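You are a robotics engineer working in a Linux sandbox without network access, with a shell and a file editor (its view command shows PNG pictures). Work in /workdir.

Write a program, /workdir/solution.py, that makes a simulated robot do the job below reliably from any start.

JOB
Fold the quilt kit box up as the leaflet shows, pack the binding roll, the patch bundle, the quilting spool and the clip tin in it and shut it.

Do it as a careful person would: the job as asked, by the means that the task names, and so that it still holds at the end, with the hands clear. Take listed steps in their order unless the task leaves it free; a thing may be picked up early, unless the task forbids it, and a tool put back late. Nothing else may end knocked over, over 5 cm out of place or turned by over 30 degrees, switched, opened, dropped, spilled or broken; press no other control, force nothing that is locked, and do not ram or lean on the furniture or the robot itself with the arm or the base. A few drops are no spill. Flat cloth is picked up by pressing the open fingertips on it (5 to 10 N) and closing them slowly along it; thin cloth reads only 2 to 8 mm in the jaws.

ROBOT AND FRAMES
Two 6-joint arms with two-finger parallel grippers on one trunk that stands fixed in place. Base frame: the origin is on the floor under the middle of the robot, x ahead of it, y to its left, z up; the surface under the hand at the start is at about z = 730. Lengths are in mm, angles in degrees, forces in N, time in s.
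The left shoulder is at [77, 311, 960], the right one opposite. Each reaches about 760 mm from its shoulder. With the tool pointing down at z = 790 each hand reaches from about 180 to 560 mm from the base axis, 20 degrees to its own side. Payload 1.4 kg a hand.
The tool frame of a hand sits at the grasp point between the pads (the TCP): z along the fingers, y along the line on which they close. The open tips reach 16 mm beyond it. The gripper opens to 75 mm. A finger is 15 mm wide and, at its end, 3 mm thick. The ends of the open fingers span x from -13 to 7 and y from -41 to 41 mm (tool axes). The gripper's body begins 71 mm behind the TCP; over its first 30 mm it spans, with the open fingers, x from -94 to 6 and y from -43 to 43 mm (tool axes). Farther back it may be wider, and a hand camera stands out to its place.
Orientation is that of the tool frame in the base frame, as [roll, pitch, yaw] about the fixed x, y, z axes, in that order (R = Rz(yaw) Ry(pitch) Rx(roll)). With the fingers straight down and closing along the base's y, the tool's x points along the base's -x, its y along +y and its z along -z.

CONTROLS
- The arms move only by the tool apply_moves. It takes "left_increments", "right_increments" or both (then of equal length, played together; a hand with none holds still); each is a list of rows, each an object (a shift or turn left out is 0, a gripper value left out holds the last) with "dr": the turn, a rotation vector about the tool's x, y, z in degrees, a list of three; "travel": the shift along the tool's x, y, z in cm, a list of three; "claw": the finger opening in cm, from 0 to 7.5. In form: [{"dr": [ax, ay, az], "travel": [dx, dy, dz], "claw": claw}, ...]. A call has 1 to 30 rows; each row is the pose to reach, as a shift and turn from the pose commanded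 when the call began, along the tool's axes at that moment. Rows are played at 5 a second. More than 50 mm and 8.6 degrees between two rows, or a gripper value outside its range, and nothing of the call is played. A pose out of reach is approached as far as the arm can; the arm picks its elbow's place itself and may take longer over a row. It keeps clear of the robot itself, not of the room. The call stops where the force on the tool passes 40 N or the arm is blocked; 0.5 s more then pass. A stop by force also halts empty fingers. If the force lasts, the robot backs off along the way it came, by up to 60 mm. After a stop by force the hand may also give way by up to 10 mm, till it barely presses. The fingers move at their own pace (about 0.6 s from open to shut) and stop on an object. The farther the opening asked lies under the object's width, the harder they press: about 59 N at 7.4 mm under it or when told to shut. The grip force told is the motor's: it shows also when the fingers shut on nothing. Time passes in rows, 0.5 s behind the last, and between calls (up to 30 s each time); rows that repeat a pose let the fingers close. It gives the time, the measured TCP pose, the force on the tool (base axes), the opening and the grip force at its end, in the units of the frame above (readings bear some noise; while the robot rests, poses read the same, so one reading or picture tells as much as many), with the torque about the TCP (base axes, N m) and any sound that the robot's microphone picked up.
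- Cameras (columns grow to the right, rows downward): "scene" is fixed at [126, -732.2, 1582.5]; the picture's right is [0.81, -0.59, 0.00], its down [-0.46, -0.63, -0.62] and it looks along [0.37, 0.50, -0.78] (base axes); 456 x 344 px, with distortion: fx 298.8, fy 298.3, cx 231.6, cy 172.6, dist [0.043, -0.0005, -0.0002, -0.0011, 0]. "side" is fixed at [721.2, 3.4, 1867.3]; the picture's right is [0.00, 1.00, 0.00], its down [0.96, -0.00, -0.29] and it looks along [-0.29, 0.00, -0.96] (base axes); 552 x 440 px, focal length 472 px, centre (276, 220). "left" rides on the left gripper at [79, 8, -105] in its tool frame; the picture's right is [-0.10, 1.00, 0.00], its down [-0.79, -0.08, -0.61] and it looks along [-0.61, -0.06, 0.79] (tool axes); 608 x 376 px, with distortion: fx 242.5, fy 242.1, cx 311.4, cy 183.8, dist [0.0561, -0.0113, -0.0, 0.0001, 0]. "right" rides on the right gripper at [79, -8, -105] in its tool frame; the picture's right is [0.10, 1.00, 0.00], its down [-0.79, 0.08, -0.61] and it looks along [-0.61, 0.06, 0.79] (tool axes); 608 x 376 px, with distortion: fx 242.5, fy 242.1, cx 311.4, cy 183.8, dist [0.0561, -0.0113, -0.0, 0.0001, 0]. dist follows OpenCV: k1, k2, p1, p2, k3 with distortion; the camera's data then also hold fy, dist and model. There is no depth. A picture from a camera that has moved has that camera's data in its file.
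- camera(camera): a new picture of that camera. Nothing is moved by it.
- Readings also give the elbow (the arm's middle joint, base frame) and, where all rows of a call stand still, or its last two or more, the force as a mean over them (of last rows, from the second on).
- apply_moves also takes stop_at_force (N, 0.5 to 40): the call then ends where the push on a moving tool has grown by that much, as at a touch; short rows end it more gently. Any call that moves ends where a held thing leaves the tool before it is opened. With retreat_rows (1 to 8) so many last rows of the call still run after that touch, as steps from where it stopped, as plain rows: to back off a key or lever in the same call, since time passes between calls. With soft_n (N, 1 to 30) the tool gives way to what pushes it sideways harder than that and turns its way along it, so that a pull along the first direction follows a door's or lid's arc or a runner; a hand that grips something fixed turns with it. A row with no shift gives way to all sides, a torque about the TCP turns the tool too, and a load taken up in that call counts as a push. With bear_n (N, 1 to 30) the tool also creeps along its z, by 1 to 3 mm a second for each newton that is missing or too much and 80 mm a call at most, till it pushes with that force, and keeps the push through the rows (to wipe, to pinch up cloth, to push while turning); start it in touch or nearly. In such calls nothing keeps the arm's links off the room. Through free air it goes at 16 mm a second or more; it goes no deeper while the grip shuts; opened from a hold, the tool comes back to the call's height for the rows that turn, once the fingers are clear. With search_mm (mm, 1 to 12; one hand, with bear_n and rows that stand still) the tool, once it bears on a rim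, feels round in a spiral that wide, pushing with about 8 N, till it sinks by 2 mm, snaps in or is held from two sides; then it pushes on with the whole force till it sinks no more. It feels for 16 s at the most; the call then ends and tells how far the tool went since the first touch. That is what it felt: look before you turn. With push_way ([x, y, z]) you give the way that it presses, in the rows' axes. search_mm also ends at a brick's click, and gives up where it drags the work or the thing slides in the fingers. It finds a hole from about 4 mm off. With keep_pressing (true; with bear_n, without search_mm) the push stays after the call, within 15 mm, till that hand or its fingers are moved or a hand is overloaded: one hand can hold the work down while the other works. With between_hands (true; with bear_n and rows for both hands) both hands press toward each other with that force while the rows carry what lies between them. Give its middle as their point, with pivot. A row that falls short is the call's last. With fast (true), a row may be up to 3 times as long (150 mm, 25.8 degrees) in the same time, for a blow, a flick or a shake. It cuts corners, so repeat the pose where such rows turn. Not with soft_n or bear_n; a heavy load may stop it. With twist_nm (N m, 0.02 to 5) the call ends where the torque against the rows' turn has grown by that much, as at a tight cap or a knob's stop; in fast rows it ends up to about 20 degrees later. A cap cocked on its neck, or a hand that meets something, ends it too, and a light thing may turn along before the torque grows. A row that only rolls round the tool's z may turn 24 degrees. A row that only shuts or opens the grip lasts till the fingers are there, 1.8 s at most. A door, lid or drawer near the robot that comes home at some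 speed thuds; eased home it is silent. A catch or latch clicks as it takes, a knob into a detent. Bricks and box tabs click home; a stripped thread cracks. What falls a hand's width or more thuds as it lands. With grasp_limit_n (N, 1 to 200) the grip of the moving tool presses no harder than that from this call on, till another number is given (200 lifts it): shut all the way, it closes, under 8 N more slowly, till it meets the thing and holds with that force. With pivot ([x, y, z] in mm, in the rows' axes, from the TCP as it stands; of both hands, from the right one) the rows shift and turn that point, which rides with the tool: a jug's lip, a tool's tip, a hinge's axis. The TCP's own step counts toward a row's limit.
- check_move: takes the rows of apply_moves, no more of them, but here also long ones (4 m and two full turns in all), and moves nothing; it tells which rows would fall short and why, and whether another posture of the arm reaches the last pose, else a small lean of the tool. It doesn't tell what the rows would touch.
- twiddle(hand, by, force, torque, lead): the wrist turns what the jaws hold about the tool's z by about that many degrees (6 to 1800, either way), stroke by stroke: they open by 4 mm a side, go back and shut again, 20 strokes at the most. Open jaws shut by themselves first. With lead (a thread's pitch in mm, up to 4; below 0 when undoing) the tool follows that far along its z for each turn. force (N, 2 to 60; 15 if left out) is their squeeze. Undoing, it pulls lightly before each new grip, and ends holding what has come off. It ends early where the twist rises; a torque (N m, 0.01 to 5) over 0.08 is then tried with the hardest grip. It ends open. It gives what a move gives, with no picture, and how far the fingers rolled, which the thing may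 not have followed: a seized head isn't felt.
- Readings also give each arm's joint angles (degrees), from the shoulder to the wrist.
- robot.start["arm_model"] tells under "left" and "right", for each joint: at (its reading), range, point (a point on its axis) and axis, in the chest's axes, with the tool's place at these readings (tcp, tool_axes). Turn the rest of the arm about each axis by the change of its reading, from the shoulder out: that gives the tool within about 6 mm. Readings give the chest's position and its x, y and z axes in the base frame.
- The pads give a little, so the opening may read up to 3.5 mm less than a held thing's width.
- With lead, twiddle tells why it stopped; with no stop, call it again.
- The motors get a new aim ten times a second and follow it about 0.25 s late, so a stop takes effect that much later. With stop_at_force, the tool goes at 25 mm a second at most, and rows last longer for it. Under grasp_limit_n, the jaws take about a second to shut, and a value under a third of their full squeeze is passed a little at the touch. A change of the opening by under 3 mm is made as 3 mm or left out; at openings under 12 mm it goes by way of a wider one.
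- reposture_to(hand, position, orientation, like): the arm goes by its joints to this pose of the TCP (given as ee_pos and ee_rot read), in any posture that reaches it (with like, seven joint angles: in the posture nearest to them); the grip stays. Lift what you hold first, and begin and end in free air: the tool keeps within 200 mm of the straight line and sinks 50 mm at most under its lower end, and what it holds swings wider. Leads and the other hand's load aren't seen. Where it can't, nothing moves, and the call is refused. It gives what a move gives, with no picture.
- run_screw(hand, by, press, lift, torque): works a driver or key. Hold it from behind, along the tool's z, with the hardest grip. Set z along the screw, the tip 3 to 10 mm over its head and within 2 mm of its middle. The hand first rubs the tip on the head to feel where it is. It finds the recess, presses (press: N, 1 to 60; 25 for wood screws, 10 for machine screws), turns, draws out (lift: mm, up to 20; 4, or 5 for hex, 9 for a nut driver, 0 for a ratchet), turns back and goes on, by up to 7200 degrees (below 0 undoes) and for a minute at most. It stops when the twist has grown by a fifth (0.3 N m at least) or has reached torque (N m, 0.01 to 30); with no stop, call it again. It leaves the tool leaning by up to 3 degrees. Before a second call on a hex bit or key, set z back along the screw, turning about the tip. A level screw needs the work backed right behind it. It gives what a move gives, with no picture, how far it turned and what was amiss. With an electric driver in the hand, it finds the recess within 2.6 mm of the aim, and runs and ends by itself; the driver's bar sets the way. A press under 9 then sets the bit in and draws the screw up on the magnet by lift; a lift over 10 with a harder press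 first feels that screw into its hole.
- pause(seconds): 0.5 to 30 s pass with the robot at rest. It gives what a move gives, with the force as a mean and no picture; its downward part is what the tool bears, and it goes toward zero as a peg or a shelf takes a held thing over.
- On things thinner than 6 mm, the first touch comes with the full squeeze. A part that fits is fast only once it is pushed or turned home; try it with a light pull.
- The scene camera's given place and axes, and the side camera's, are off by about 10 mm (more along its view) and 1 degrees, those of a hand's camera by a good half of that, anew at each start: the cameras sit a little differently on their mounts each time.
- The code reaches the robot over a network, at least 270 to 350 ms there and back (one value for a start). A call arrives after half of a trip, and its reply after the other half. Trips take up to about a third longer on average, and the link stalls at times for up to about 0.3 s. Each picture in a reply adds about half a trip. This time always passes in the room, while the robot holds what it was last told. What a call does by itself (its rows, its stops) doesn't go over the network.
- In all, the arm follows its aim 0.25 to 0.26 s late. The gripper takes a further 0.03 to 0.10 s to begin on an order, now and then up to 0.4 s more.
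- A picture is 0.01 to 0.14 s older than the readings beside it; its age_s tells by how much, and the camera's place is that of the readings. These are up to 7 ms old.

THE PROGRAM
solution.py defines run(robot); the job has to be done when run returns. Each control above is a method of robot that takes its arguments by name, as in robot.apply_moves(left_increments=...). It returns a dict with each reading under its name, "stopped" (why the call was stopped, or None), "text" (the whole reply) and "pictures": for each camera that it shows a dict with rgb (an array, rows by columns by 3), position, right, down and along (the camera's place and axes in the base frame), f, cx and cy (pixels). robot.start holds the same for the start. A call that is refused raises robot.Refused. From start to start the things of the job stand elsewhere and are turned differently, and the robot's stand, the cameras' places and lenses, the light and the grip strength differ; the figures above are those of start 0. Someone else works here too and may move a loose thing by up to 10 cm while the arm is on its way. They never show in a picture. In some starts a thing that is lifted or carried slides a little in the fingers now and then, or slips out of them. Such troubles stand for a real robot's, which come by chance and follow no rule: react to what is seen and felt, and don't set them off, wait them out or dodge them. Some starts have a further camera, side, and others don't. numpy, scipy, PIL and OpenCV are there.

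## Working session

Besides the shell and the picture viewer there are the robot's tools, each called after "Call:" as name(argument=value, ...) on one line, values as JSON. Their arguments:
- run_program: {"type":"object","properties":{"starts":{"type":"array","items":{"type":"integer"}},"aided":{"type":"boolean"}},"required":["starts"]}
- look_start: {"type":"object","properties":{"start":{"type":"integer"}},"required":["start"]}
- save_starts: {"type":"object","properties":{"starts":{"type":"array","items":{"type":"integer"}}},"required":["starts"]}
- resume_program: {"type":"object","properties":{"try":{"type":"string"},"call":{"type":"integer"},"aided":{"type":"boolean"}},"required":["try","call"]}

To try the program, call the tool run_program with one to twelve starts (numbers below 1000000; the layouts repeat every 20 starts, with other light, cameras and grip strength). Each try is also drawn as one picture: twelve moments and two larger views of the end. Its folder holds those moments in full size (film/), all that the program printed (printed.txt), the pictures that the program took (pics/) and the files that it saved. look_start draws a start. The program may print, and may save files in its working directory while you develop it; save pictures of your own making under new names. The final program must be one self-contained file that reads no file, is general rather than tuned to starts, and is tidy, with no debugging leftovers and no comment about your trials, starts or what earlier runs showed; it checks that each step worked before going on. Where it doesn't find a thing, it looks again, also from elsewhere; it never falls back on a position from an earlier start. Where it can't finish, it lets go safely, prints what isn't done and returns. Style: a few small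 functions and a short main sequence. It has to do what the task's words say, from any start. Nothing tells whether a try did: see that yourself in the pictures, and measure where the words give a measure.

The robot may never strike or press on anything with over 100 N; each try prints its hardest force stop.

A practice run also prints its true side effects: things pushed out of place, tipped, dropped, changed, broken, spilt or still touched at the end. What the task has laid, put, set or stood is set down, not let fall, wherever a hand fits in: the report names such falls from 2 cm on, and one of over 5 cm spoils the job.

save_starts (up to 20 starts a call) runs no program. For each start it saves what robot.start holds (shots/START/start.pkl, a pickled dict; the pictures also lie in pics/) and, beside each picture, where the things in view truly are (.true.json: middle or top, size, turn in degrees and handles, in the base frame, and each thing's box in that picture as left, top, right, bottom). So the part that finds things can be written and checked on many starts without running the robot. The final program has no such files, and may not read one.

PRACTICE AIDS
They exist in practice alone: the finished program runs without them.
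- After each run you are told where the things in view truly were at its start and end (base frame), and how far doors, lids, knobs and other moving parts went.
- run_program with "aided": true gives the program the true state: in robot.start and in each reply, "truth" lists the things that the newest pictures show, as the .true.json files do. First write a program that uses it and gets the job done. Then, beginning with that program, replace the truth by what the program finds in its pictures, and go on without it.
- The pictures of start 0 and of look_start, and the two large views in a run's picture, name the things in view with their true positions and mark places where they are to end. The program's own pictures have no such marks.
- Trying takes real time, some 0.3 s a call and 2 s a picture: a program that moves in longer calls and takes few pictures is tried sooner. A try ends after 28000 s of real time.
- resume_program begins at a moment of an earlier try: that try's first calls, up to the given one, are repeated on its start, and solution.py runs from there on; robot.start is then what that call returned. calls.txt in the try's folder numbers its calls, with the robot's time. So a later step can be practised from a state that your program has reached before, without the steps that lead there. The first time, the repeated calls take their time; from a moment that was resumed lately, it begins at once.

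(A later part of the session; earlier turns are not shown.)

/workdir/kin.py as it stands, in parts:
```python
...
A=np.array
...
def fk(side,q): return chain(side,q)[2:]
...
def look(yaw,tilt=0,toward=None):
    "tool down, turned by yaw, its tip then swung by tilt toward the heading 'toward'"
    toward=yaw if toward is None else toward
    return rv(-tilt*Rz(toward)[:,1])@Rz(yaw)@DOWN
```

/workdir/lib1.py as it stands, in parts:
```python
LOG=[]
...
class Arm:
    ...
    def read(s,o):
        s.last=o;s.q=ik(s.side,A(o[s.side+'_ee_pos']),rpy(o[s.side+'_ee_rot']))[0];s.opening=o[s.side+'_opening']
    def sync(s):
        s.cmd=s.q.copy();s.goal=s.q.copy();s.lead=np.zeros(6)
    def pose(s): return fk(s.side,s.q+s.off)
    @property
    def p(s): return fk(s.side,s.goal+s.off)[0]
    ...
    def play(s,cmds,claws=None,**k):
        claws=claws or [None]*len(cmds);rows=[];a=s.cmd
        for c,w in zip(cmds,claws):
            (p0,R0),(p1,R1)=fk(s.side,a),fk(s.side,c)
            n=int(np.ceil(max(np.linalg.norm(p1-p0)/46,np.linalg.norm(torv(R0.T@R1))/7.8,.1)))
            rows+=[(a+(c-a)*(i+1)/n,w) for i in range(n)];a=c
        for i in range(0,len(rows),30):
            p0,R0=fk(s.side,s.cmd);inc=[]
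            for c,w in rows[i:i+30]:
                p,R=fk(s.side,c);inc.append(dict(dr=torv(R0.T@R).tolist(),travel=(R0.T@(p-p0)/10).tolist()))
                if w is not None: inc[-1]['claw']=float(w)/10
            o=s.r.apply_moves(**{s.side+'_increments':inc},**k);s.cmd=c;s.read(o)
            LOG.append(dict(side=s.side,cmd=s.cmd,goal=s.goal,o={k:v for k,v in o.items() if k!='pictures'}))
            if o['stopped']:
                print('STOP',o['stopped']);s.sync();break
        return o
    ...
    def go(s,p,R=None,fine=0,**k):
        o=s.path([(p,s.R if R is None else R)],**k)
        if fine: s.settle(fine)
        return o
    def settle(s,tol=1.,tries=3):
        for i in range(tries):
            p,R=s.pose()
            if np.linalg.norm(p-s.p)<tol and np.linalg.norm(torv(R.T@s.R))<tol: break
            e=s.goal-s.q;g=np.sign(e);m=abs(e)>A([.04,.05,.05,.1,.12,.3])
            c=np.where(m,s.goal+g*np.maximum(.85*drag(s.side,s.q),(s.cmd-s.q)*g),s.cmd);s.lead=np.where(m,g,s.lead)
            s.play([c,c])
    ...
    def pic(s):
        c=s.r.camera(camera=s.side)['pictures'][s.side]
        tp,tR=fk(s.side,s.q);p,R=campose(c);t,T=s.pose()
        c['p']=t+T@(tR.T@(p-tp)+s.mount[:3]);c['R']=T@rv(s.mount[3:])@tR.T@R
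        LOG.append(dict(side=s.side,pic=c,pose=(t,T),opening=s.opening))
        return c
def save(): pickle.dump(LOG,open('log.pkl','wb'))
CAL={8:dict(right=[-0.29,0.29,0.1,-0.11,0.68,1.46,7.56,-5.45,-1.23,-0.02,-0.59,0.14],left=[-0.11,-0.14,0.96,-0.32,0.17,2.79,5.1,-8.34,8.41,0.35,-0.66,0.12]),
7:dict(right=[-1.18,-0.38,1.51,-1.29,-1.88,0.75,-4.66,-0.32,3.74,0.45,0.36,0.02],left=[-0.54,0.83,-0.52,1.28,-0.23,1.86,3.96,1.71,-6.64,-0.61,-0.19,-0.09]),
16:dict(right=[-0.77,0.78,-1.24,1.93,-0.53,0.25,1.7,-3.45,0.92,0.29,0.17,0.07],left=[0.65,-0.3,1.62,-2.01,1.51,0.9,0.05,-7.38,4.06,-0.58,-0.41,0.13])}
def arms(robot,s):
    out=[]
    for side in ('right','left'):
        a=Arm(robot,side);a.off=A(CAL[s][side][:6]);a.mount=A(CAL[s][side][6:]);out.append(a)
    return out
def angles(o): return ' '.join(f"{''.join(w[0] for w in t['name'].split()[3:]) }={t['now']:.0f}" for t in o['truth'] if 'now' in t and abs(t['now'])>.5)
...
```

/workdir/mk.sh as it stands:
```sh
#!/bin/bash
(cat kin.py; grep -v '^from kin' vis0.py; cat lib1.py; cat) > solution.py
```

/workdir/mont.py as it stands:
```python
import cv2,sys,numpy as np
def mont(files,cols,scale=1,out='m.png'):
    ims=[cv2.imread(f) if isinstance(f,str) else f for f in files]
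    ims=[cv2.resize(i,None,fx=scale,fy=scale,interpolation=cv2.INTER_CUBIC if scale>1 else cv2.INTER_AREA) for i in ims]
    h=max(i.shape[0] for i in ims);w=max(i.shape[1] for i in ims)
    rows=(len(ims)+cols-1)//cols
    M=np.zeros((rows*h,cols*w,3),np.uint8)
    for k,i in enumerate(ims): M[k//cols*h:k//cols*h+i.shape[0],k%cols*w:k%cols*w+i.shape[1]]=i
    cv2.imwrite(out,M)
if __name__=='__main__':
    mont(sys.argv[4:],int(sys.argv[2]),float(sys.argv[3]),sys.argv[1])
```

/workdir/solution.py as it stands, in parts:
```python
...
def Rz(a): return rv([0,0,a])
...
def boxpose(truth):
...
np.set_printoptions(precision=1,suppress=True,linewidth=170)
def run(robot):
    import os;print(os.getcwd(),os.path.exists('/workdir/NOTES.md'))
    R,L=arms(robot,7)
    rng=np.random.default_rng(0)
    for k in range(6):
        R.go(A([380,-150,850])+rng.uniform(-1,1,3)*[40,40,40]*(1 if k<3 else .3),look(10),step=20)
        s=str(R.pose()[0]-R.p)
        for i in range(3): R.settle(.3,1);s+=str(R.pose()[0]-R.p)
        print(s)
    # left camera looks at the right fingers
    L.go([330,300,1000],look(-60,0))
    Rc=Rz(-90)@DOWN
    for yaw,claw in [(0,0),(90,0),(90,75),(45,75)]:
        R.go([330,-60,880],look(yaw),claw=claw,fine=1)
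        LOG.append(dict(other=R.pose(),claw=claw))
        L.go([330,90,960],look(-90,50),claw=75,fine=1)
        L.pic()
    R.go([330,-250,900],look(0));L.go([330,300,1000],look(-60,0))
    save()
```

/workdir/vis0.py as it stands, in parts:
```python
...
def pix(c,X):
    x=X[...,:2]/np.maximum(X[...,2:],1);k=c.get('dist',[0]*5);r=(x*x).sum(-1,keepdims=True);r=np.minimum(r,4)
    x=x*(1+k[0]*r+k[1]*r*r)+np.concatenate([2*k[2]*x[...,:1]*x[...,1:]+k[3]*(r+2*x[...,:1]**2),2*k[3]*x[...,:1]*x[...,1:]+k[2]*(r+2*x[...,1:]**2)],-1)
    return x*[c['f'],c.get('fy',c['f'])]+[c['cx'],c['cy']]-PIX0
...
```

Call:
run_program(starts=[7])

```text
start 7: the program crashed; ended at 91 s after 61 calls; force stops 0; side effects: none; picture: runs/005_start7/film.png
truly, at the start (base frame, mm): quilt kit box middle [414.0, -75.0, 731.0], turned -169.0 degrees; binding roll middle [575.0, 288.0, 753.0], turned 117.0 degrees; quilt kit box inside top [414.0, -77.0, 733.0], turned -169.0 degrees; patch bundle middle [435.0, 288.0, 749.0], turned 121.0 degrees; quilting spool middle [518.0, 339.0, 755.0], turned 117.0 degrees; clip tin middle [487.0, 236.0, 747.0], turned 114.0 degrees; quilt kit box right side middle [298.0, -98.0, 731.0], turned to 0.0 degrees (shut 90.0, open 0.0); quilt kit box right front ear middle [276.0, 10.0, 731.0], turned to -0.0 degrees (shut 90.0, open 0.0); quilt kit box front wall middle [393.0, 32.0, 731.0], turned to -0.0 degrees (shut 90.0, open 0.0); quilt kit box right back ear middle [319.0, -205.0, 731.0], turned to 0.0 degrees (shut 90.0, open 0.0); quilt kit box wall top middle [387.0, 60.0, 731.0], turned to -0.0 degrees (shut 90.0, open 0.0); quilt kit box back wall middle [435.0, -182.0, 731.0], turned to -0.0 degrees (shut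 90.0, open 0.0); quilt kit box inner wall middle [382.0, 87.0, 731.0], turned to -0.0 degrees (shut 90.0, open 0.0); quilt kit box left side middle [530.0, -52.0, 731.0], turned to 0.0 degrees (shut 90.0, open 0.0); quilt kit box left front ear middle [509.0, 56.0, 731.0], turned to -0.0 degrees (shut 90.0, open 0.0); quilt kit box right lid wing middle [350.0, -309.0, 731.0], turned to 0.0 degrees (shut 90.0, open 0.0)
truly, at the end (base frame, mm): quilt kit box middle [414.0, -75.0, 731.0], turned -169.0 degrees; binding roll middle [575.0, 288.0, 753.0], turned 117.0 degrees; quilt kit box inside top [414.0, -77.0, 733.0], turned -169.0 degrees; patch bundle middle [435.0, 288.0, 749.0], turned 121.0 degrees; quilting spool middle [518.0, 339.0, 755.0], turned 117.0 degrees; clip tin middle [487.0, 236.0, 747.0], turned 114.0 degrees; quilt kit box right front ear middle [276.0, 10.0, 731.0], turned to -0.0 degrees (shut 90.0, open 0.0); quilt kit box front wall middle [393.0, 32.0, 731.0], turned to -0.0 degrees (shut 90.0, open 0.0); quilt kit box right side middle [298.0, -98.0, 731.0], turned to 0.0 degrees (shut 90.0, open 0.0); quilt kit box wall top middle [387.0, 60.0, 731.0], turned to -0.0 degrees (shut 90.0, open 0.0); quilt kit box inner wall middle [382.0, 87.0, 731.0], turned to -0.0 degrees (shut 90.0, open 0.0); quilt kit box right back ear middle [319.0, -205.0, 731.0], turned to 0.0 degrees (shut 90.0, open 0.0); quilt kit box left front ear middle [509.0, 56.0, 731.0], turned to -0.0 degrees (shut 90.0, open 0.0); quilt kit box back wall middle [435.0, -182.0, 731.0], turned to -0.0 degrees (shut 90.0, open 0.0); quilt kit box left side middle [530.0, -52.0, 731.0], turned to 0.0 degrees (shut 90.0, open 0.0); quilt kit box left back ear middle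 [551.0, -159.0, 731.0], turned to 0.0 degrees (shut 90.0, open 0.0)
truly, parts that move: quilt kit box right side turns from 90 (shut) to 0 (open) degrees: 0 at the start, 0 to 0 on the way, 0 at the end; quilt kit box right front ear turns from 90 (shut) to 0 (open) degrees: -0 at the start, -0 to -0 on the way, -0 at the end; quilt kit box front wall turns from 90 (shut) to 0 (open) degrees: -0 at the start, -0 to -0 on the way, -0 at the end; quilt kit box right back ear turns from 90 (shut) to 0 (open) degrees: 0 at the start, 0 to 0 on the way, 0 at the end; quilt kit box wall top turns from 90 (shut) to 0 (open) degrees: -0 at the start, -0 to -0 on the way, -0 at the end; quilt kit box back wall turns from 90 (shut) to 0 (open) degrees: -0 at the start, -0 to -0 on the way, -0 at the end; quilt kit box inner wall turns from 90 (shut) to 0 (open) degrees: -0 at the start, -0 to -0 on the way, -0 at the end; quilt kit box left side turns from 90 (shut) to 0 (open) degrees: 0 at the start, 0 to 0 on the way, 0 at the end
/workdir/runs/005_start7 True
[-2.8  0.3 -2.2][3.3 1.8 0.9][-3.9 -2.  -2.6][1.1 1.8 1.1]
[ 0.5 -0.3  1.3][-2.4 -1.7 -2.1][ 1.5  0.6 -0.5][-4.1 -1.8 -2.7]
[0.5 2.  0.2][-3.4 -0.   0.5][-4.3 -0.7 -3. ][ 1.3 -0.1  2.1]
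[-5.4  0.9 -2.2][1.7 1.3 0.3][-3.9 -2.  -0.6][-0.8  1.5  1.1]
[-3.1 -1.3 -0. ][-1.1 -0.6 -0.1][-0.3 -0.3  0. ][-1.8 -1.1 -2.2]
[-3.  -2.3 -2.6][2.1 0.1 0.8][-6.2 -1.3 -3. ][-0.2 -1.3 -1.1]
Traceback (most recent call last):
  File "solution.py", line 184, in run
    R.go([330,-250,900],look(0));L.go([330,300,1000],look(-60,0))
    ~~~~^^^^^^^^^^^^^^^^^^^^^^^^
  File "solution.py", line 139, in go
    o=s.path([(p,s.R if R is None else R)],**k)
  File "solution.py", line 137, in path
    return s.play(cmds+cmds[-1:]*hold,claws+claws[-1:]*hold,**k)
           ~~~~~~^^^^^^^^^^^^^^^^^^^^^^^^^^^^^^^^^^^^^^^^^^^^^^^
  File "solution.py", line 121, in play
    o=s.r.apply_moves(**{s.side+'_increments':inc},**k);s.cmd=c;s.read(o)
Refused: row 1 steps farther than a row can; nothing moved
```

```bash
cd /workdir; d=$(ls -d runs/* | tail -1); cat $d/printed.txt; python3 mont.py m.png 2 1.4 $(ls $d/pics/*left.png | tail -4)
```

```text
/workdir/runs/005_start7 True
[-2.8  0.3 -2.2][3.3 1.8 0.9][-3.9 -2.  -2.6][1.1 1.8 1.1]
[ 0.5 -0.3  1.3][-2.4 -1.7 -2.1][ 1.5  0.6 -0.5][-4.1 -1.8 -2.7]
[0.5 2.  0.2][-3.4 -0.   0.5][-4.3 -0.7 -3. ][ 1.3 -0.1  2.1]
[-5.4  0.9 -2.2][1.7 1.3 0.3][-3.9 -2.  -0.6][-0.8  1.5  1.1]
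[-3.1 -1.3 -0. ][-1.1 -0.6 -0.1][-0.3 -0.3  0. ][-1.8 -1.1 -2.2]
[-3.  -2.3 -2.6][2.1 0.1 0.8][-6.2 -1.3 -3. ][-0.2 -1.3 -1.1]
Traceback (most recent call last):
  File "solution.py", line 184, in run
    R.go([330,-250,900],look(0));L.go([330,300,1000],look(-60,0))
    ~~~~^^^^^^^^^^^^^^^^^^^^^^^^
  File "solution.py", line 139, in go
    o=s.path([(p,s.R if R is None else R)],**k)
  File "solution.py", line 137, in path
    return s.play(cmds+cmds[-1:]*hold,claws+claws[-1:]*hold,**k)
           ~~~~~~^^^^^^^^^^^^^^^^^^^^^^^^^^^^^^^^^^^^^^^^^^^^^^^
  File "solution.py", line 121, in play
    o=s.r.apply_moves(**{s.side+'_increments':inc},**k);s.cmd=c;s.read(o)
Refused: row 1 steps farther than a row can; nothing moved
```

View /workdir/m.png

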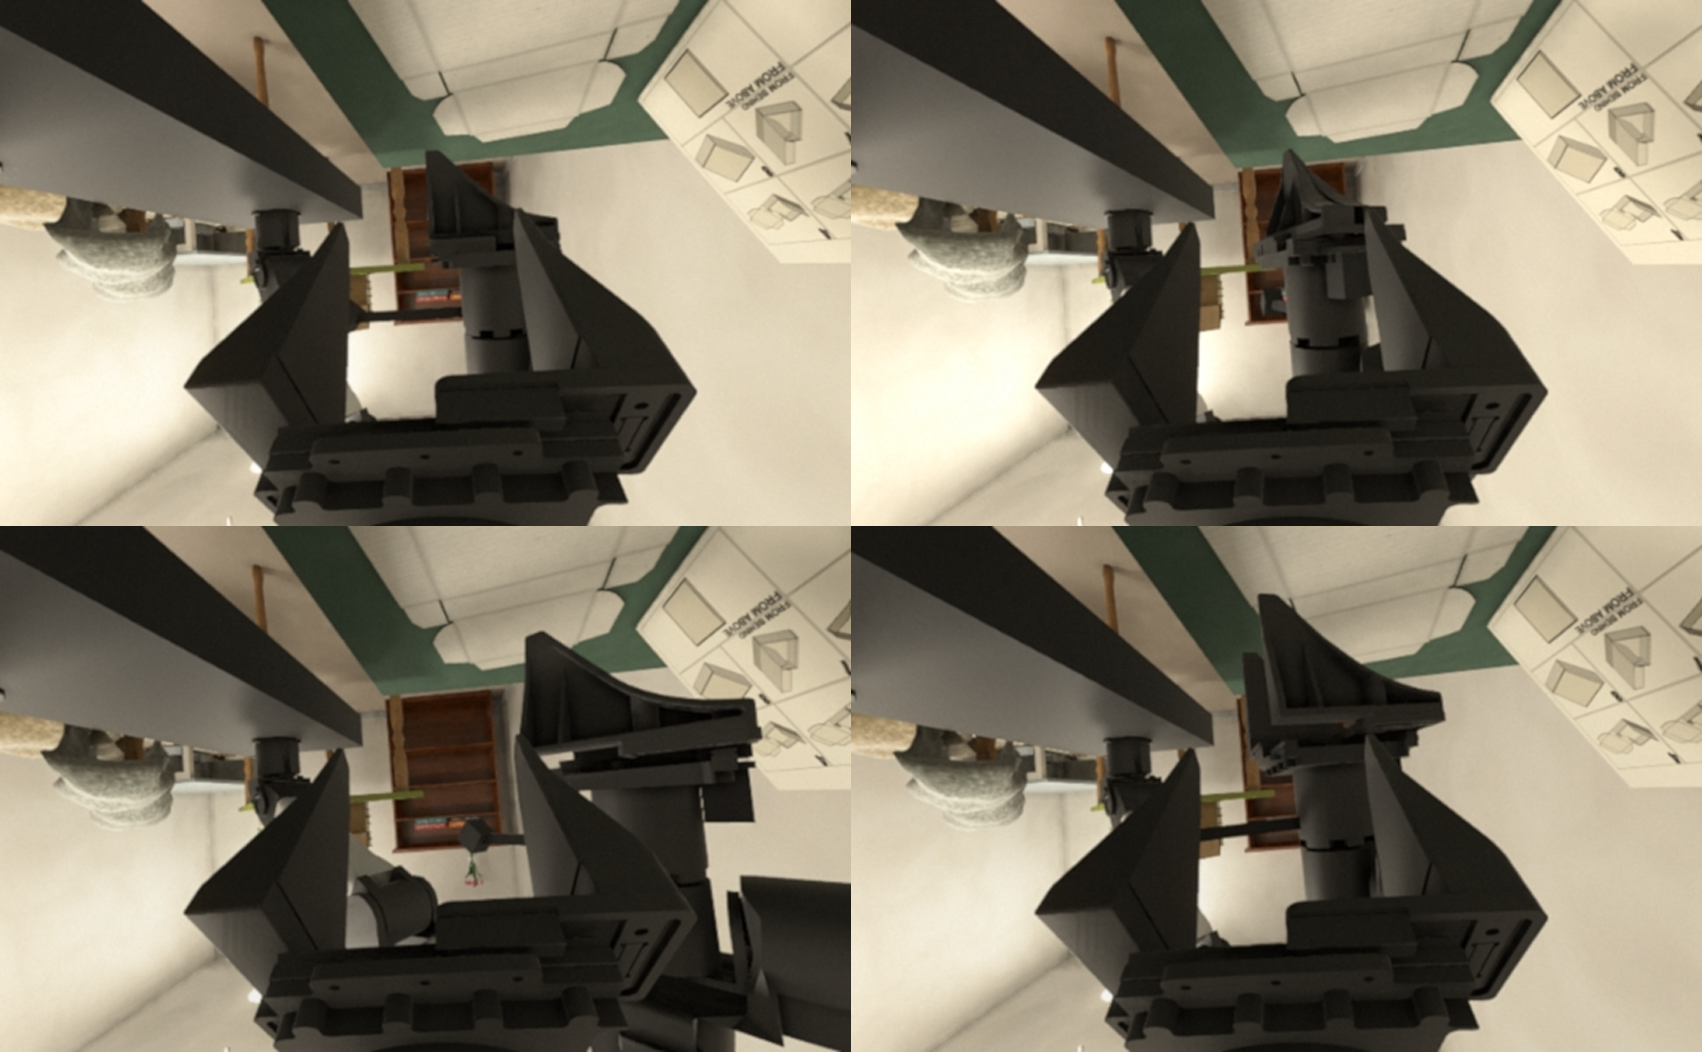

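```bash
cd /workdir; python3 - <<'E'
s=open('lib1.py').read()
s=s.replace("""            if o['stopped']:""","""            ex=[l for l in o['text'].split('\\n') if not l.startswith(('clock','left_','right_','chest','left joints','right joints'))]
            if ex: print(len(LOG),s.side,ex)
            if o['stopped']:""")
s+='''
def run(robot):
    try: main(robot)
    finally: save()
'''
open('lib1.py','w').write(s)
E
./mk.sh <<'E'
def main(robot):
    R,L=arms(robot,7)
    R.go([380,-150,850],look(10),step=20)
    c0=R.cmd.copy()
    seq=list(np.arange(0,3.1,.5))+list(np.arange(2.5,-3.1,-.5))+list(np.arange(-2.5,.1,.5))+[2,-2,1,-1,0]
    for a in seq:
        R.play([c0+a*A([.4,1,-1,1,1,1])]*2);print(a,np.round((R.q-c0)*[1,1,-1,1,1,1],2).tolist(),R.last['right_force'])
    R.sync();R.cmd=c0
    L.go([330,300,1000],look(-60,0))
    for yaw,claw in [(0,0),(90,0),(90,75)]:
        R.go([330,-60,880],look(yaw),claw=claw);print('R',R.pose()[0])
        L.go([330,90,960],look(-90,50),claw=75);print('L',L.pose()[0])
E
```

```text
(no output)
```

Call:
run_program(starts=[7])

```text
start 7: the program ran to its end; ended at 57 s after 38 calls; force stops 0; side effects: none; picture: runs/006_start7/film.png
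truly, at the start (base frame, mm): quilt kit box middle [414.0, -75.0, 731.0], turned -169.0 degrees; binding roll middle [575.0, 288.0, 753.0], turned 117.0 degrees; quilt kit box inside top [414.0, -77.0, 733.0], turned -169.0 degrees; patch bundle middle [435.0, 288.0, 749.0], turned 121.0 degrees; quilting spool middle [518.0, 339.0, 755.0], turned 117.0 degrees; clip tin middle [487.0, 236.0, 747.0], turned 114.0 degrees; quilt kit box right side middle [298.0, -98.0, 731.0], turned to 0.0 degrees (shut 90.0, open 0.0); quilt kit box right front ear middle [276.0, 10.0, 731.0], turned to -0.0 degrees (shut 90.0, open 0.0); quilt kit box front wall middle [393.0, 32.0, 731.0], turned to -0.0 degrees (shut 90.0, open 0.0); quilt kit box right back ear middle [319.0, -205.0, 731.0], turned to 0.0 degrees (shut 90.0, open 0.0); quilt kit box wall top middle [387.0, 60.0, 731.0], turned to -0.0 degrees (shut 90.0, open 0.0); quilt kit box back wall middle [435.0, -182.0, 731.0], turned to -0.0 degrees (shut 90.0, open 0.0); quilt kit box inner wall middle [382.0, 87.0, 731.0], turned to -0.0 degrees (shut 90.0, open 0.0); quilt kit box left side middle [530.0, -52.0, 731.0], turned to 0.0 degrees (shut 90.0, open 0.0); quilt kit box left front ear middle [509.0, 56.0, 731.0], turned to -0.0 degrees (shut 90.0, open 0.0); quilt kit box right lid wing middle [350.0, -309.0, 731.0], turned to 0.0 degrees (shut 90.0, open 0.0)
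truly, at the end (base frame, mm): quilt kit box middle [414.0, -75.0, 731.0], turned -169.0 degrees; binding roll middle [575.0, 288.0, 753.0], turned 117.0 degrees; quilt kit box inside top [414.0, -77.0, 733.0], turned -169.0 degrees; patch bundle middle [435.0, 288.0, 749.0], turned 121.0 degrees; quilting spool middle [518.0, 339.0, 755.0], turned 117.0 degrees; clip tin middle [487.0, 236.0, 747.0], turned 114.0 degrees; quilt kit box right side middle [298.0, -98.0, 731.0], turned to 0.0 degrees (shut 90.0, open 0.0); quilt kit box right front ear middle [276.0, 10.0, 731.0], turned to -0.0 degrees (shut 90.0, open 0.0); quilt kit box front wall middle [393.0, 32.0, 731.0], turned to -0.0 degrees (shut 90.0, open 0.0); quilt kit box wall top middle [387.0, 60.0, 731.0], turned to -0.0 degrees (shut 90.0, open 0.0); quilt kit box right back ear middle [319.0, -205.0, 731.0], turned to 0.0 degrees (shut 90.0, open 0.0); quilt kit box inner wall middle [382.0, 87.0, 731.0], turned to -0.0 degrees (shut 90.0, open 0.0); quilt kit box back wall middle [435.0, -182.0, 731.0], turned to -0.0 degrees (shut 90.0, open 0.0); quilt kit box left side middle [530.0, -52.0, 731.0], turned to 0.0 degrees (shut 90.0, open 0.0); quilt kit box left front ear middle [509.0, 56.0, 731.0], turned to -0.0 degrees (shut 90.0, open 0.0); quilt kit box left back ear middle [551.0, -159.0, 731.0], turned to 0.0 degrees (shut 90.0, open 0.0)
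truly, parts that move: quilt kit box right side turns from 90 (shut) to 0 (open) degrees: 0 at the start, 0 to 0 on the way, 0 at the end; quilt kit box right front ear turns from 90 (shut) to 0 (open) degrees: -0 at the start, -0 to -0 on the way, -0 at the end; quilt kit box front wall turns from 90 (shut) to 0 (open) degrees: -0 at the start, -0 to -0 on the way, -0 at the end; quilt kit box right back ear turns from 90 (shut) to 0 (open) degrees: 0 at the start, 0 to 0 on the way, 0 at the end; quilt kit box wall top turns from 90 (shut) to 0 (open) degrees: -0 at the start, -0 to -0 on the way, -0 at the end; quilt kit box back wall turns from 90 (shut) to 0 (open) degrees: -0 at the start, -0 to -0 on the way, -0 at the end; quilt kit box inner wall turns from 90 (shut) to 0 (open) degrees: -0 at the start, -0 to -0 on the way, -0 at the end; quilt kit box left side turns from 90 (shut) to 0 (open) degrees: 0 at the start, 0 to 0 on the way, 0 at the end
0.0 [0.38, -0.84, 1.1, 0.94, -0.66, 0.89] [0.8, 0.9, 2.3]
0.5 [0.37, -0.41, 1.06, 0.96, -0.36, 0.88] [-1.5, -0.4, 2.3]
1.0 [0.52, -0.25, 1.01, 0.9, 0.32, 0.93] [-3.2, -0.4, 1.7]
1.5 [0.57, 0.44, 1.03, 1.01, 0.55, 0.98] [-5.1, -2.3, 1.6]
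2.0 [0.66, 0.7, 1.07, 1.15, 1.18, 1.18] [-5.3, -2.4, 1.4]
2.5 [0.67, 1.13, 1.17, 1.53, 1.7, 2.0] [-6.7, -4.8, 0.0]
3.0 [0.72, 1.53, 1.67, 2.23, 2.25, 2.56] [-7.3, -4.9, 0.9]
2.5 [0.72, 1.58, 1.74, 2.26, 2.25, 2.56] [-5.5, -3.5, 1.0]
2.0 [0.71, 1.52, 1.71, 2.15, 2.18, 2.45] [-1.8, -1.5, 0.7]
1.5 [0.7, 1.55, 1.79, 2.18, 2.09, 2.43] [0.8, 0.1, 0.6]
1.0 [0.56, 1.53, 1.72, 1.81, 1.88, 1.8] [1.5, 0.8, 0.8]
0.5 [0.46, 1.43, 1.31, 1.22, 1.64, 1.69] [4.7, 2.9, 0.1]
0.0 [0.37, 1.41, 0.53, 0.66, 1.01, 0.88] [6.6, 2.7, -1.6]
-0.5 [0.36, 0.79, -0.07, 0.2, 0.42, 0.37] [4.9, 3.6, -0.9]
-1.0 [0.25, 0.41, -0.21, -0.12, -0.15, -0.25] [6.5, 4.3, -0.9]
-1.5 [0.01, 0.04, -0.7, -0.55, -0.48, -0.89] [7.3, 4.8, -1.3]
-2.0 [-0.29, -0.4, -1.26, -1.14, -1.29, -1.49] [7.4, 3.8, -2.6]
-2.5 [-0.31, -0.96, -1.94, -1.89, -1.38, -1.51] [6.1, 5.0, -1.4]
-3.0 [-0.64, -1.34, -2.21, -2.11, -2.02, -2.24] [7.4, 4.4, -1.8]
-2.5 [-0.64, -1.35, -2.25, -2.16, -2.12, -2.44] [4.2, 3.2, -1.2]
-2.0 [-0.61, -1.27, -2.16, -2.04, -2.04, -2.42] [0.9, 0.8, -0.9]
-1.5 [-0.59, -1.29, -2.2, -2.04, -1.94, -2.1] [-0.3, 0.6, -2.1]
-1.0 [-0.51, -1.2, -2.09, -1.8, -1.88, -1.71] [-2.5, -1.8, -1.4]
-0.5 [-0.33, -1.12, -1.21, -0.77, -1.32, -1.03] [-6.4, -2.4, -0.5]
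0.0 [-0.26, -1.21, -1.2, -0.65, -0.72, -0.75] [-6.9, -3.5, -1.6]
2 [0.09, 0.66, 0.65, 1.21, 0.87, 1.1] [-7.3, -4.4, -0.1]
-2 [-0.28, -0.31, -1.43, -1.4, -0.79, -1.18] [5.5, 4.0, -1.9]
1 [0.07, -0.06, 0.35, 0.51, 0.23, 0.28] [-7.1, -3.8, 0.2]
-1 [-0.22, -0.25, -0.01, -0.27, -0.04, -0.41] [4.3, 2.1, -0.1]
0 [0.01, -0.2, -0.26, -0.33, 0.11, -0.28] [-2.0, -1.1, -0.5]
R [330.8 -60.8 880.1]
L [328.7  91.8 954.6]
35 right ['right hand out of reach, approached as far as the arm can: row 11 (row 11: the arm would meet the other arm; short by 5.0 mm and 5.0 degrees)']
R [329.4 -63.2 877.6]
L [329.5  91.4 955.1]
R [329.  -63.7 877.1]
L [329.5  91.4 955.1]
```

```bash
cd /workdir; python3 - <<'E'
s=open('lib1.py').read()
s=s.replace("""        s.cmd=s.q.copy();s.goal=s.q.copy();s.lead=np.zeros(6)
""","""        p,R=fk(s.side,s.q);s.cmd=s.q.copy();s.goal=s.q.copy();s.lead=np.zeros(6)
        try: s.read(s.r.reposture_to(hand=s.side,position=p.tolist(),orientation=Rot.from_matrix(R).as_euler('xyz',degrees=True).tolist(),like=np.insert(s.q,2,0).tolist()))
        except s.r.Refused as e: print('sync refused',e)
""")
s=s.replace("""            if o['stopped']:""","""            if o['stopped'] or 'out of reach' in o['text']:""")
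s=s.replace("np.maximum(.85*drag","np.maximum(.7*drag")
open('lib1.py','w').write(s)
E
./mk.sh <<'E'
def main(robot):
    R,L=arms(robot,7);print(R.last['text'][:200])
    rng=np.random.default_rng(0)
    for k in range(8):
        R.go(A([380,-150,850])+rng.uniform(-1,1,3)*[40,40,40]*(1 if k<4 else .3),look(10),step=20)
        s=str(R.pose()[0]-R.p)
        for i in range(3): R.settle(.3,1);s+=str(R.pose()[0]-R.p)
        print(s)
    L.go([330,300,1000],look(-60,0))
    for yaw,claw in [(0,0),(90,0),(90,75),(0,75)]:
        R.go([330,-70,800],look(yaw),claw=claw,hold=3)
        LOG.append(dict(other=R.pose(),claw=claw))
        L.go([330,90,930],look(-90,50),claw=75)
        L.pic()
E
```

```text
(no output)
```

Call:
run_program(starts=[7])

```text
start 7: the program ran to its end; ended at 72 s after 47 calls; force stops 0; side effects: none; picture: runs/007_start7/film.png
truly, at the start (base frame, mm): quilt kit box middle [414.0, -75.0, 731.0], turned -169.0 degrees; binding roll middle [575.0, 288.0, 753.0], turned 117.0 degrees; quilt kit box inside top [414.0, -77.0, 733.0], turned -169.0 degrees; patch bundle middle [435.0, 288.0, 749.0], turned 121.0 degrees; quilting spool middle [518.0, 339.0, 755.0], turned 117.0 degrees; clip tin middle [487.0, 236.0, 747.0], turned 114.0 degrees; quilt kit box right side middle [298.0, -98.0, 731.0], turned to 0.0 degrees (shut 90.0, open 0.0); quilt kit box right front ear middle [276.0, 10.0, 731.0], turned to -0.0 degrees (shut 90.0, open 0.0); quilt kit box front wall middle [393.0, 32.0, 731.0], turned to -0.0 degrees (shut 90.0, open 0.0); quilt kit box right back ear middle [319.0, -205.0, 731.0], turned to 0.0 degrees (shut 90.0, open 0.0); quilt kit box wall top middle [387.0, 60.0, 731.0], turned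 to -0.0 degrees (shut 90.0, open 0.0); quilt kit box back wall middle [435.0, -182.0, 731.0], turned to -0.0 degrees (shut 90.0, open 0.0); quilt kit box inner wall middle [382.0, 87.0, 731.0], turned to -0.0 degrees (shut 90.0, open 0.0); quilt kit box left side middle [530.0, -52.0, 731.0], turned to 0.0 degrees (shut 90.0, open 0.0); quilt kit box left front ear middle [509.0, 56.0, 731.0], turned to -0.0 degrees (shut 90.0, open 0.0); quilt kit box right lid wing middle [350.0, -309.0, 731.0], turned to 0.0 degrees (shut 90.0, open 0.0)
truly, at the end (base frame, mm): quilt kit box middle [414.0, -75.0, 731.0], turned -169.0 degrees; binding roll middle [575.0, 288.0, 753.0], turned 117.0 degrees; quilt kit box inside top [414.0, -77.0, 733.0], turned -169.0 degrees; patch bundle middle [435.0, 288.0, 749.0], turned 121.0 degrees; quilting spool middle [518.0, 339.0, 755.0], turned 117.0 degrees; clip tin middle [487.0, 236.0, 747.0], turned 114.0 degrees; quilt kit box right side middle [298.0, -98.0, 731.0], turned to 0.0 degrees (shut 90.0, open 0.0); quilt kit box right front ear middle [276.0, 10.0, 731.0], turned to -0.0 degrees (shut 90.0, open 0.0); quilt kit box front wall middle [393.0, 32.0, 731.0], turned to -0.0 degrees (shut 90.0, open 0.0); quilt kit box right back ear middle [319.0, -205.0, 731.0], turned to 0.0 degrees (shut 90.0, open 0.0); quilt kit box wall top middle [387.0, 60.0, 731.0], turned to -0.0 degrees (shut 90.0, open 0.0); quilt kit box back wall middle [435.0, -182.0, 731.0], turned to -0.0 degrees (shut 90.0, open 0.0); quilt kit box inner wall middle [382.0, 87.0, 731.0], turned to -0.0 degrees (shut 90.0, open 0.0); quilt kit box left side middle [530.0, -52.0, 731.0], turned to 0.0 degrees (shut 90.0, open 0.0); quilt kit box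 left front ear middle [509.0, 56.0, 731.0], turned to -0.0 degrees (shut 90.0, open 0.0); quilt kit box right lid wing middle [350.0, -309.0, 731.0], turned to 0.0 degrees (shut 90.0, open 0.0)
truly, parts that move: quilt kit box right side turns from 90 (shut) to 0 (open) degrees: 0 at the start, 0 to 0 on the way, 0 at the end; quilt kit box right front ear turns from 90 (shut) to 0 (open) degrees: -0 at the start, -0 to -0 on the way, -0 at the end; quilt kit box front wall turns from 90 (shut) to 0 (open) degrees: -0 at the start, -0 to -0 on the way, -0 at the end; quilt kit box right back ear turns from 90 (shut) to 0 (open) degrees: 0 at the start, 0 to 0 on the way, 0 at the end; quilt kit box wall top turns from 90 (shut) to 0 (open) degrees: -0 at the start, -0 to -0 on the way, -0 at the end; quilt kit box back wall turns from 90 (shut) to 0 (open) degrees: -0 at the start, -0 to -0 on the way, -0 at the end; quilt kit box inner wall turns from 90 (shut) to 0 (open) degrees: -0 at the start, -0 to -0 on the way, -0 at the end; quilt kit box left side turns from 90 (shut) to 0 (open) degrees: 0 at the start, 0 to 0 on the way, 0 at the end
clock: 0.9
left_ee_pos: [211.7, 514.1, 981.2]
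left_ee_rot: [179.7, -0.5, -179.4]
left_force: [0.3, 0.1, -0.2]
left_torque: [-0.02, 0.0, 0.01]
left_opening: 75.0
left_gripper_force: 0.0
left_joint angl
[-3.4 -0.3 -2.4][ 0.5  0.5 -1.5][ 0.2  0.8 -0.3][-0.7 -0.7 -1. ]
[2.1 0.  1. ][ 0.  -1.1  0.4][-1.2  1.  -0.7][-1.5 -1.4 -0.7]
[0.3 2.3 0.2][-0.1  0.4  0.2][-1.1  0.  -0.9][-0.3 -0.6  0.6]
[-0.5  1.9 -0.6][1.1 0.1 0.4][-1.1 -0.9 -0.1][-1.2 -0.9 -0.6]
[-3.3 -0.8 -0.7][-2.2 -0.6 -0.7][ 0.5  1.3 -1.2][ 1.1 -0.6 -0.1]
[-2.3 -2.6 -2.3][ 1.2 -0.9  0.4][-0.6  1.4 -0.2][-0.2 -0.3 -0.3]
[-3.9 -1.9 -1.2][ 0.4 -0.4 -1.4][ 1.2 -0.3 -0.5][-0.9 -0.2 -0.2]
[ 0.8  0.4 -1.2][-0.9 -1.   0.2][3.1 0.9 1.7][0.9 2.6 1.3]
```

```bash
cd /workdir; python3 - <<'E'
from vis0 import *
import glob
from mont import mont
L=pickle.load(open(sorted(glob.glob('runs/*/log.pkl'))[-1],'rb'));ims=[]
O=[e for e in L if 'other' in e];C=[e['pic'] for e in L if 'pic' in e]
for k,(o,c) in enumerate(zip(O,C)):
    t,T=o['other'];U,Z=np.meshgrid(np.arange(-110,110,.25),np.arange(-130,30,.25))
    P=np.stack([U,0*U+(0 if k==0 else 38),Z],-1) if k in(0,3) else np.stack([0*U+2,U,Z],-1)
    uv=pix(c,(P@T.T+t-c['p'])@c['R']).astype('f4');im=cv2.remap(c['rgb'][...,::-1],uv[...,0],uv[...,1],cv2.INTER_CUBIC)
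    im=(255*(im/255.)**.55).astype('u1')
    for u in range(-100,110,20): cv2.line(im,((u+110)*4,0),((u+110)*4,640),(0,200,255),1);cv2.putText(im,str(u),((u+110)*4+2,635),0,.5,(0,0,255))
    for z in range(-120,30,20): cv2.line(im,(0,(z+130)*4),(880,(z+130)*4),(0,200,255),1);cv2.putText(im,str(z),(2,(z+130)*4),0,.5,(0,0,255))
    ims.append(im)
mont(ims,2)
E
```

```text
(no output)
```

View /workdir/m.png

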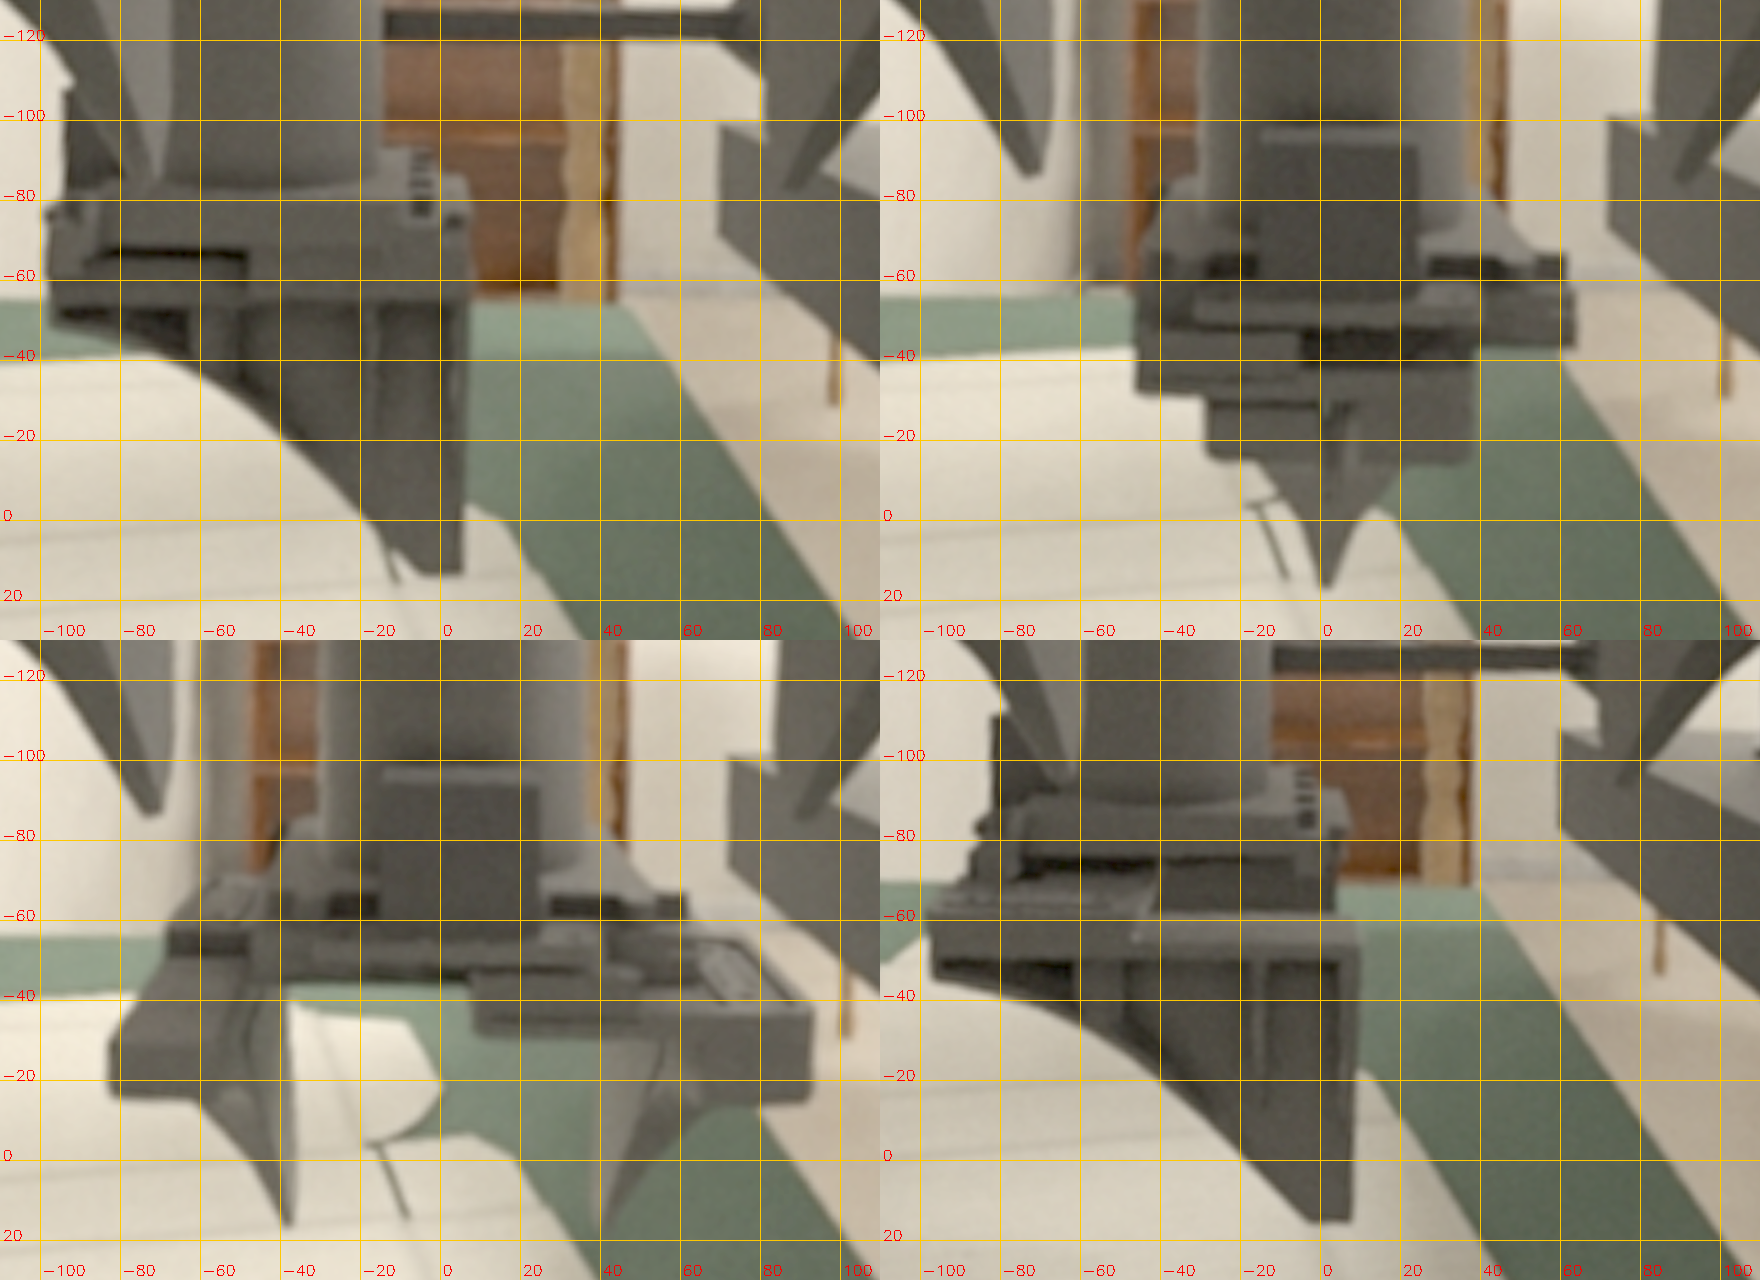

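```bash
cd /workdir
cat >> lib1.py <<'E'
class Box:
    def __init__(s,truth): s.c,s.yaw=boxpose(truth);s.R=Rz(s.yaw)
    def __call__(s,x,y,z): return s.c+s.R@[x,y,z]
def tip(p,R,t=(0,0,16)): return A(p)-R@A(t,float),R
def where(arm,B,t=(0,0,16)):
    p,R=arm.pose();return B.R.T@(p+R@A(t,float)-B.c)
def state(arm,B,msg='',t=(0,0,16)):
    o=arm.last;b=[x for x in o['truth'] if x['name']=='quilt kit box']
    print(msg,arm.side[0],where(arm,B,t),'F',B.R.T@o[arm.side+'_force'],'w',arm.opening,angles(o),(b[0]['centre'],b[0]['yaw'],b[0]['tilt']) if b else '')
E
./mk.sh <<'E'
def main(robot):
    R,L=arms(robot,7);B=Box(robot.start['truth'])
    TR=look(B.yaw+90,30,B.yaw)
    R.go(*tip(B(-160,-40,80),TR),claw=0)
    TL=look(-50,35)
    L.go(*tip(B(40,50,120),TL),claw=0);L.go(*tip(B(40,50,15),TL));
    for z in (5,0,-5,-10,-15): L.go(*tip(B(40,50,z),TL));state(L,B,z)
    R.go(*tip(B(-156,-40,10),TR),fine=1.5)
    for z in (2,-1,-3): R.go(*tip(B(-154,-40,z),TR));state(R,B,z)
    R.pic()
    for x in (-148,-143,-138,-133): R.go(*tip(B(x,-40,-3),TR),step=3);state(R,B,x)
    R.pic()
    for z in (2,6,10,15,20,30): R.go(*tip(B(-133+z*.3,-40,z),TR),step=3);state(R,B,z)
    R.pic()
    R.go(*tip(B(-160,-40,80),TR));state(R,B)
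E
```

```text
(no output)
```

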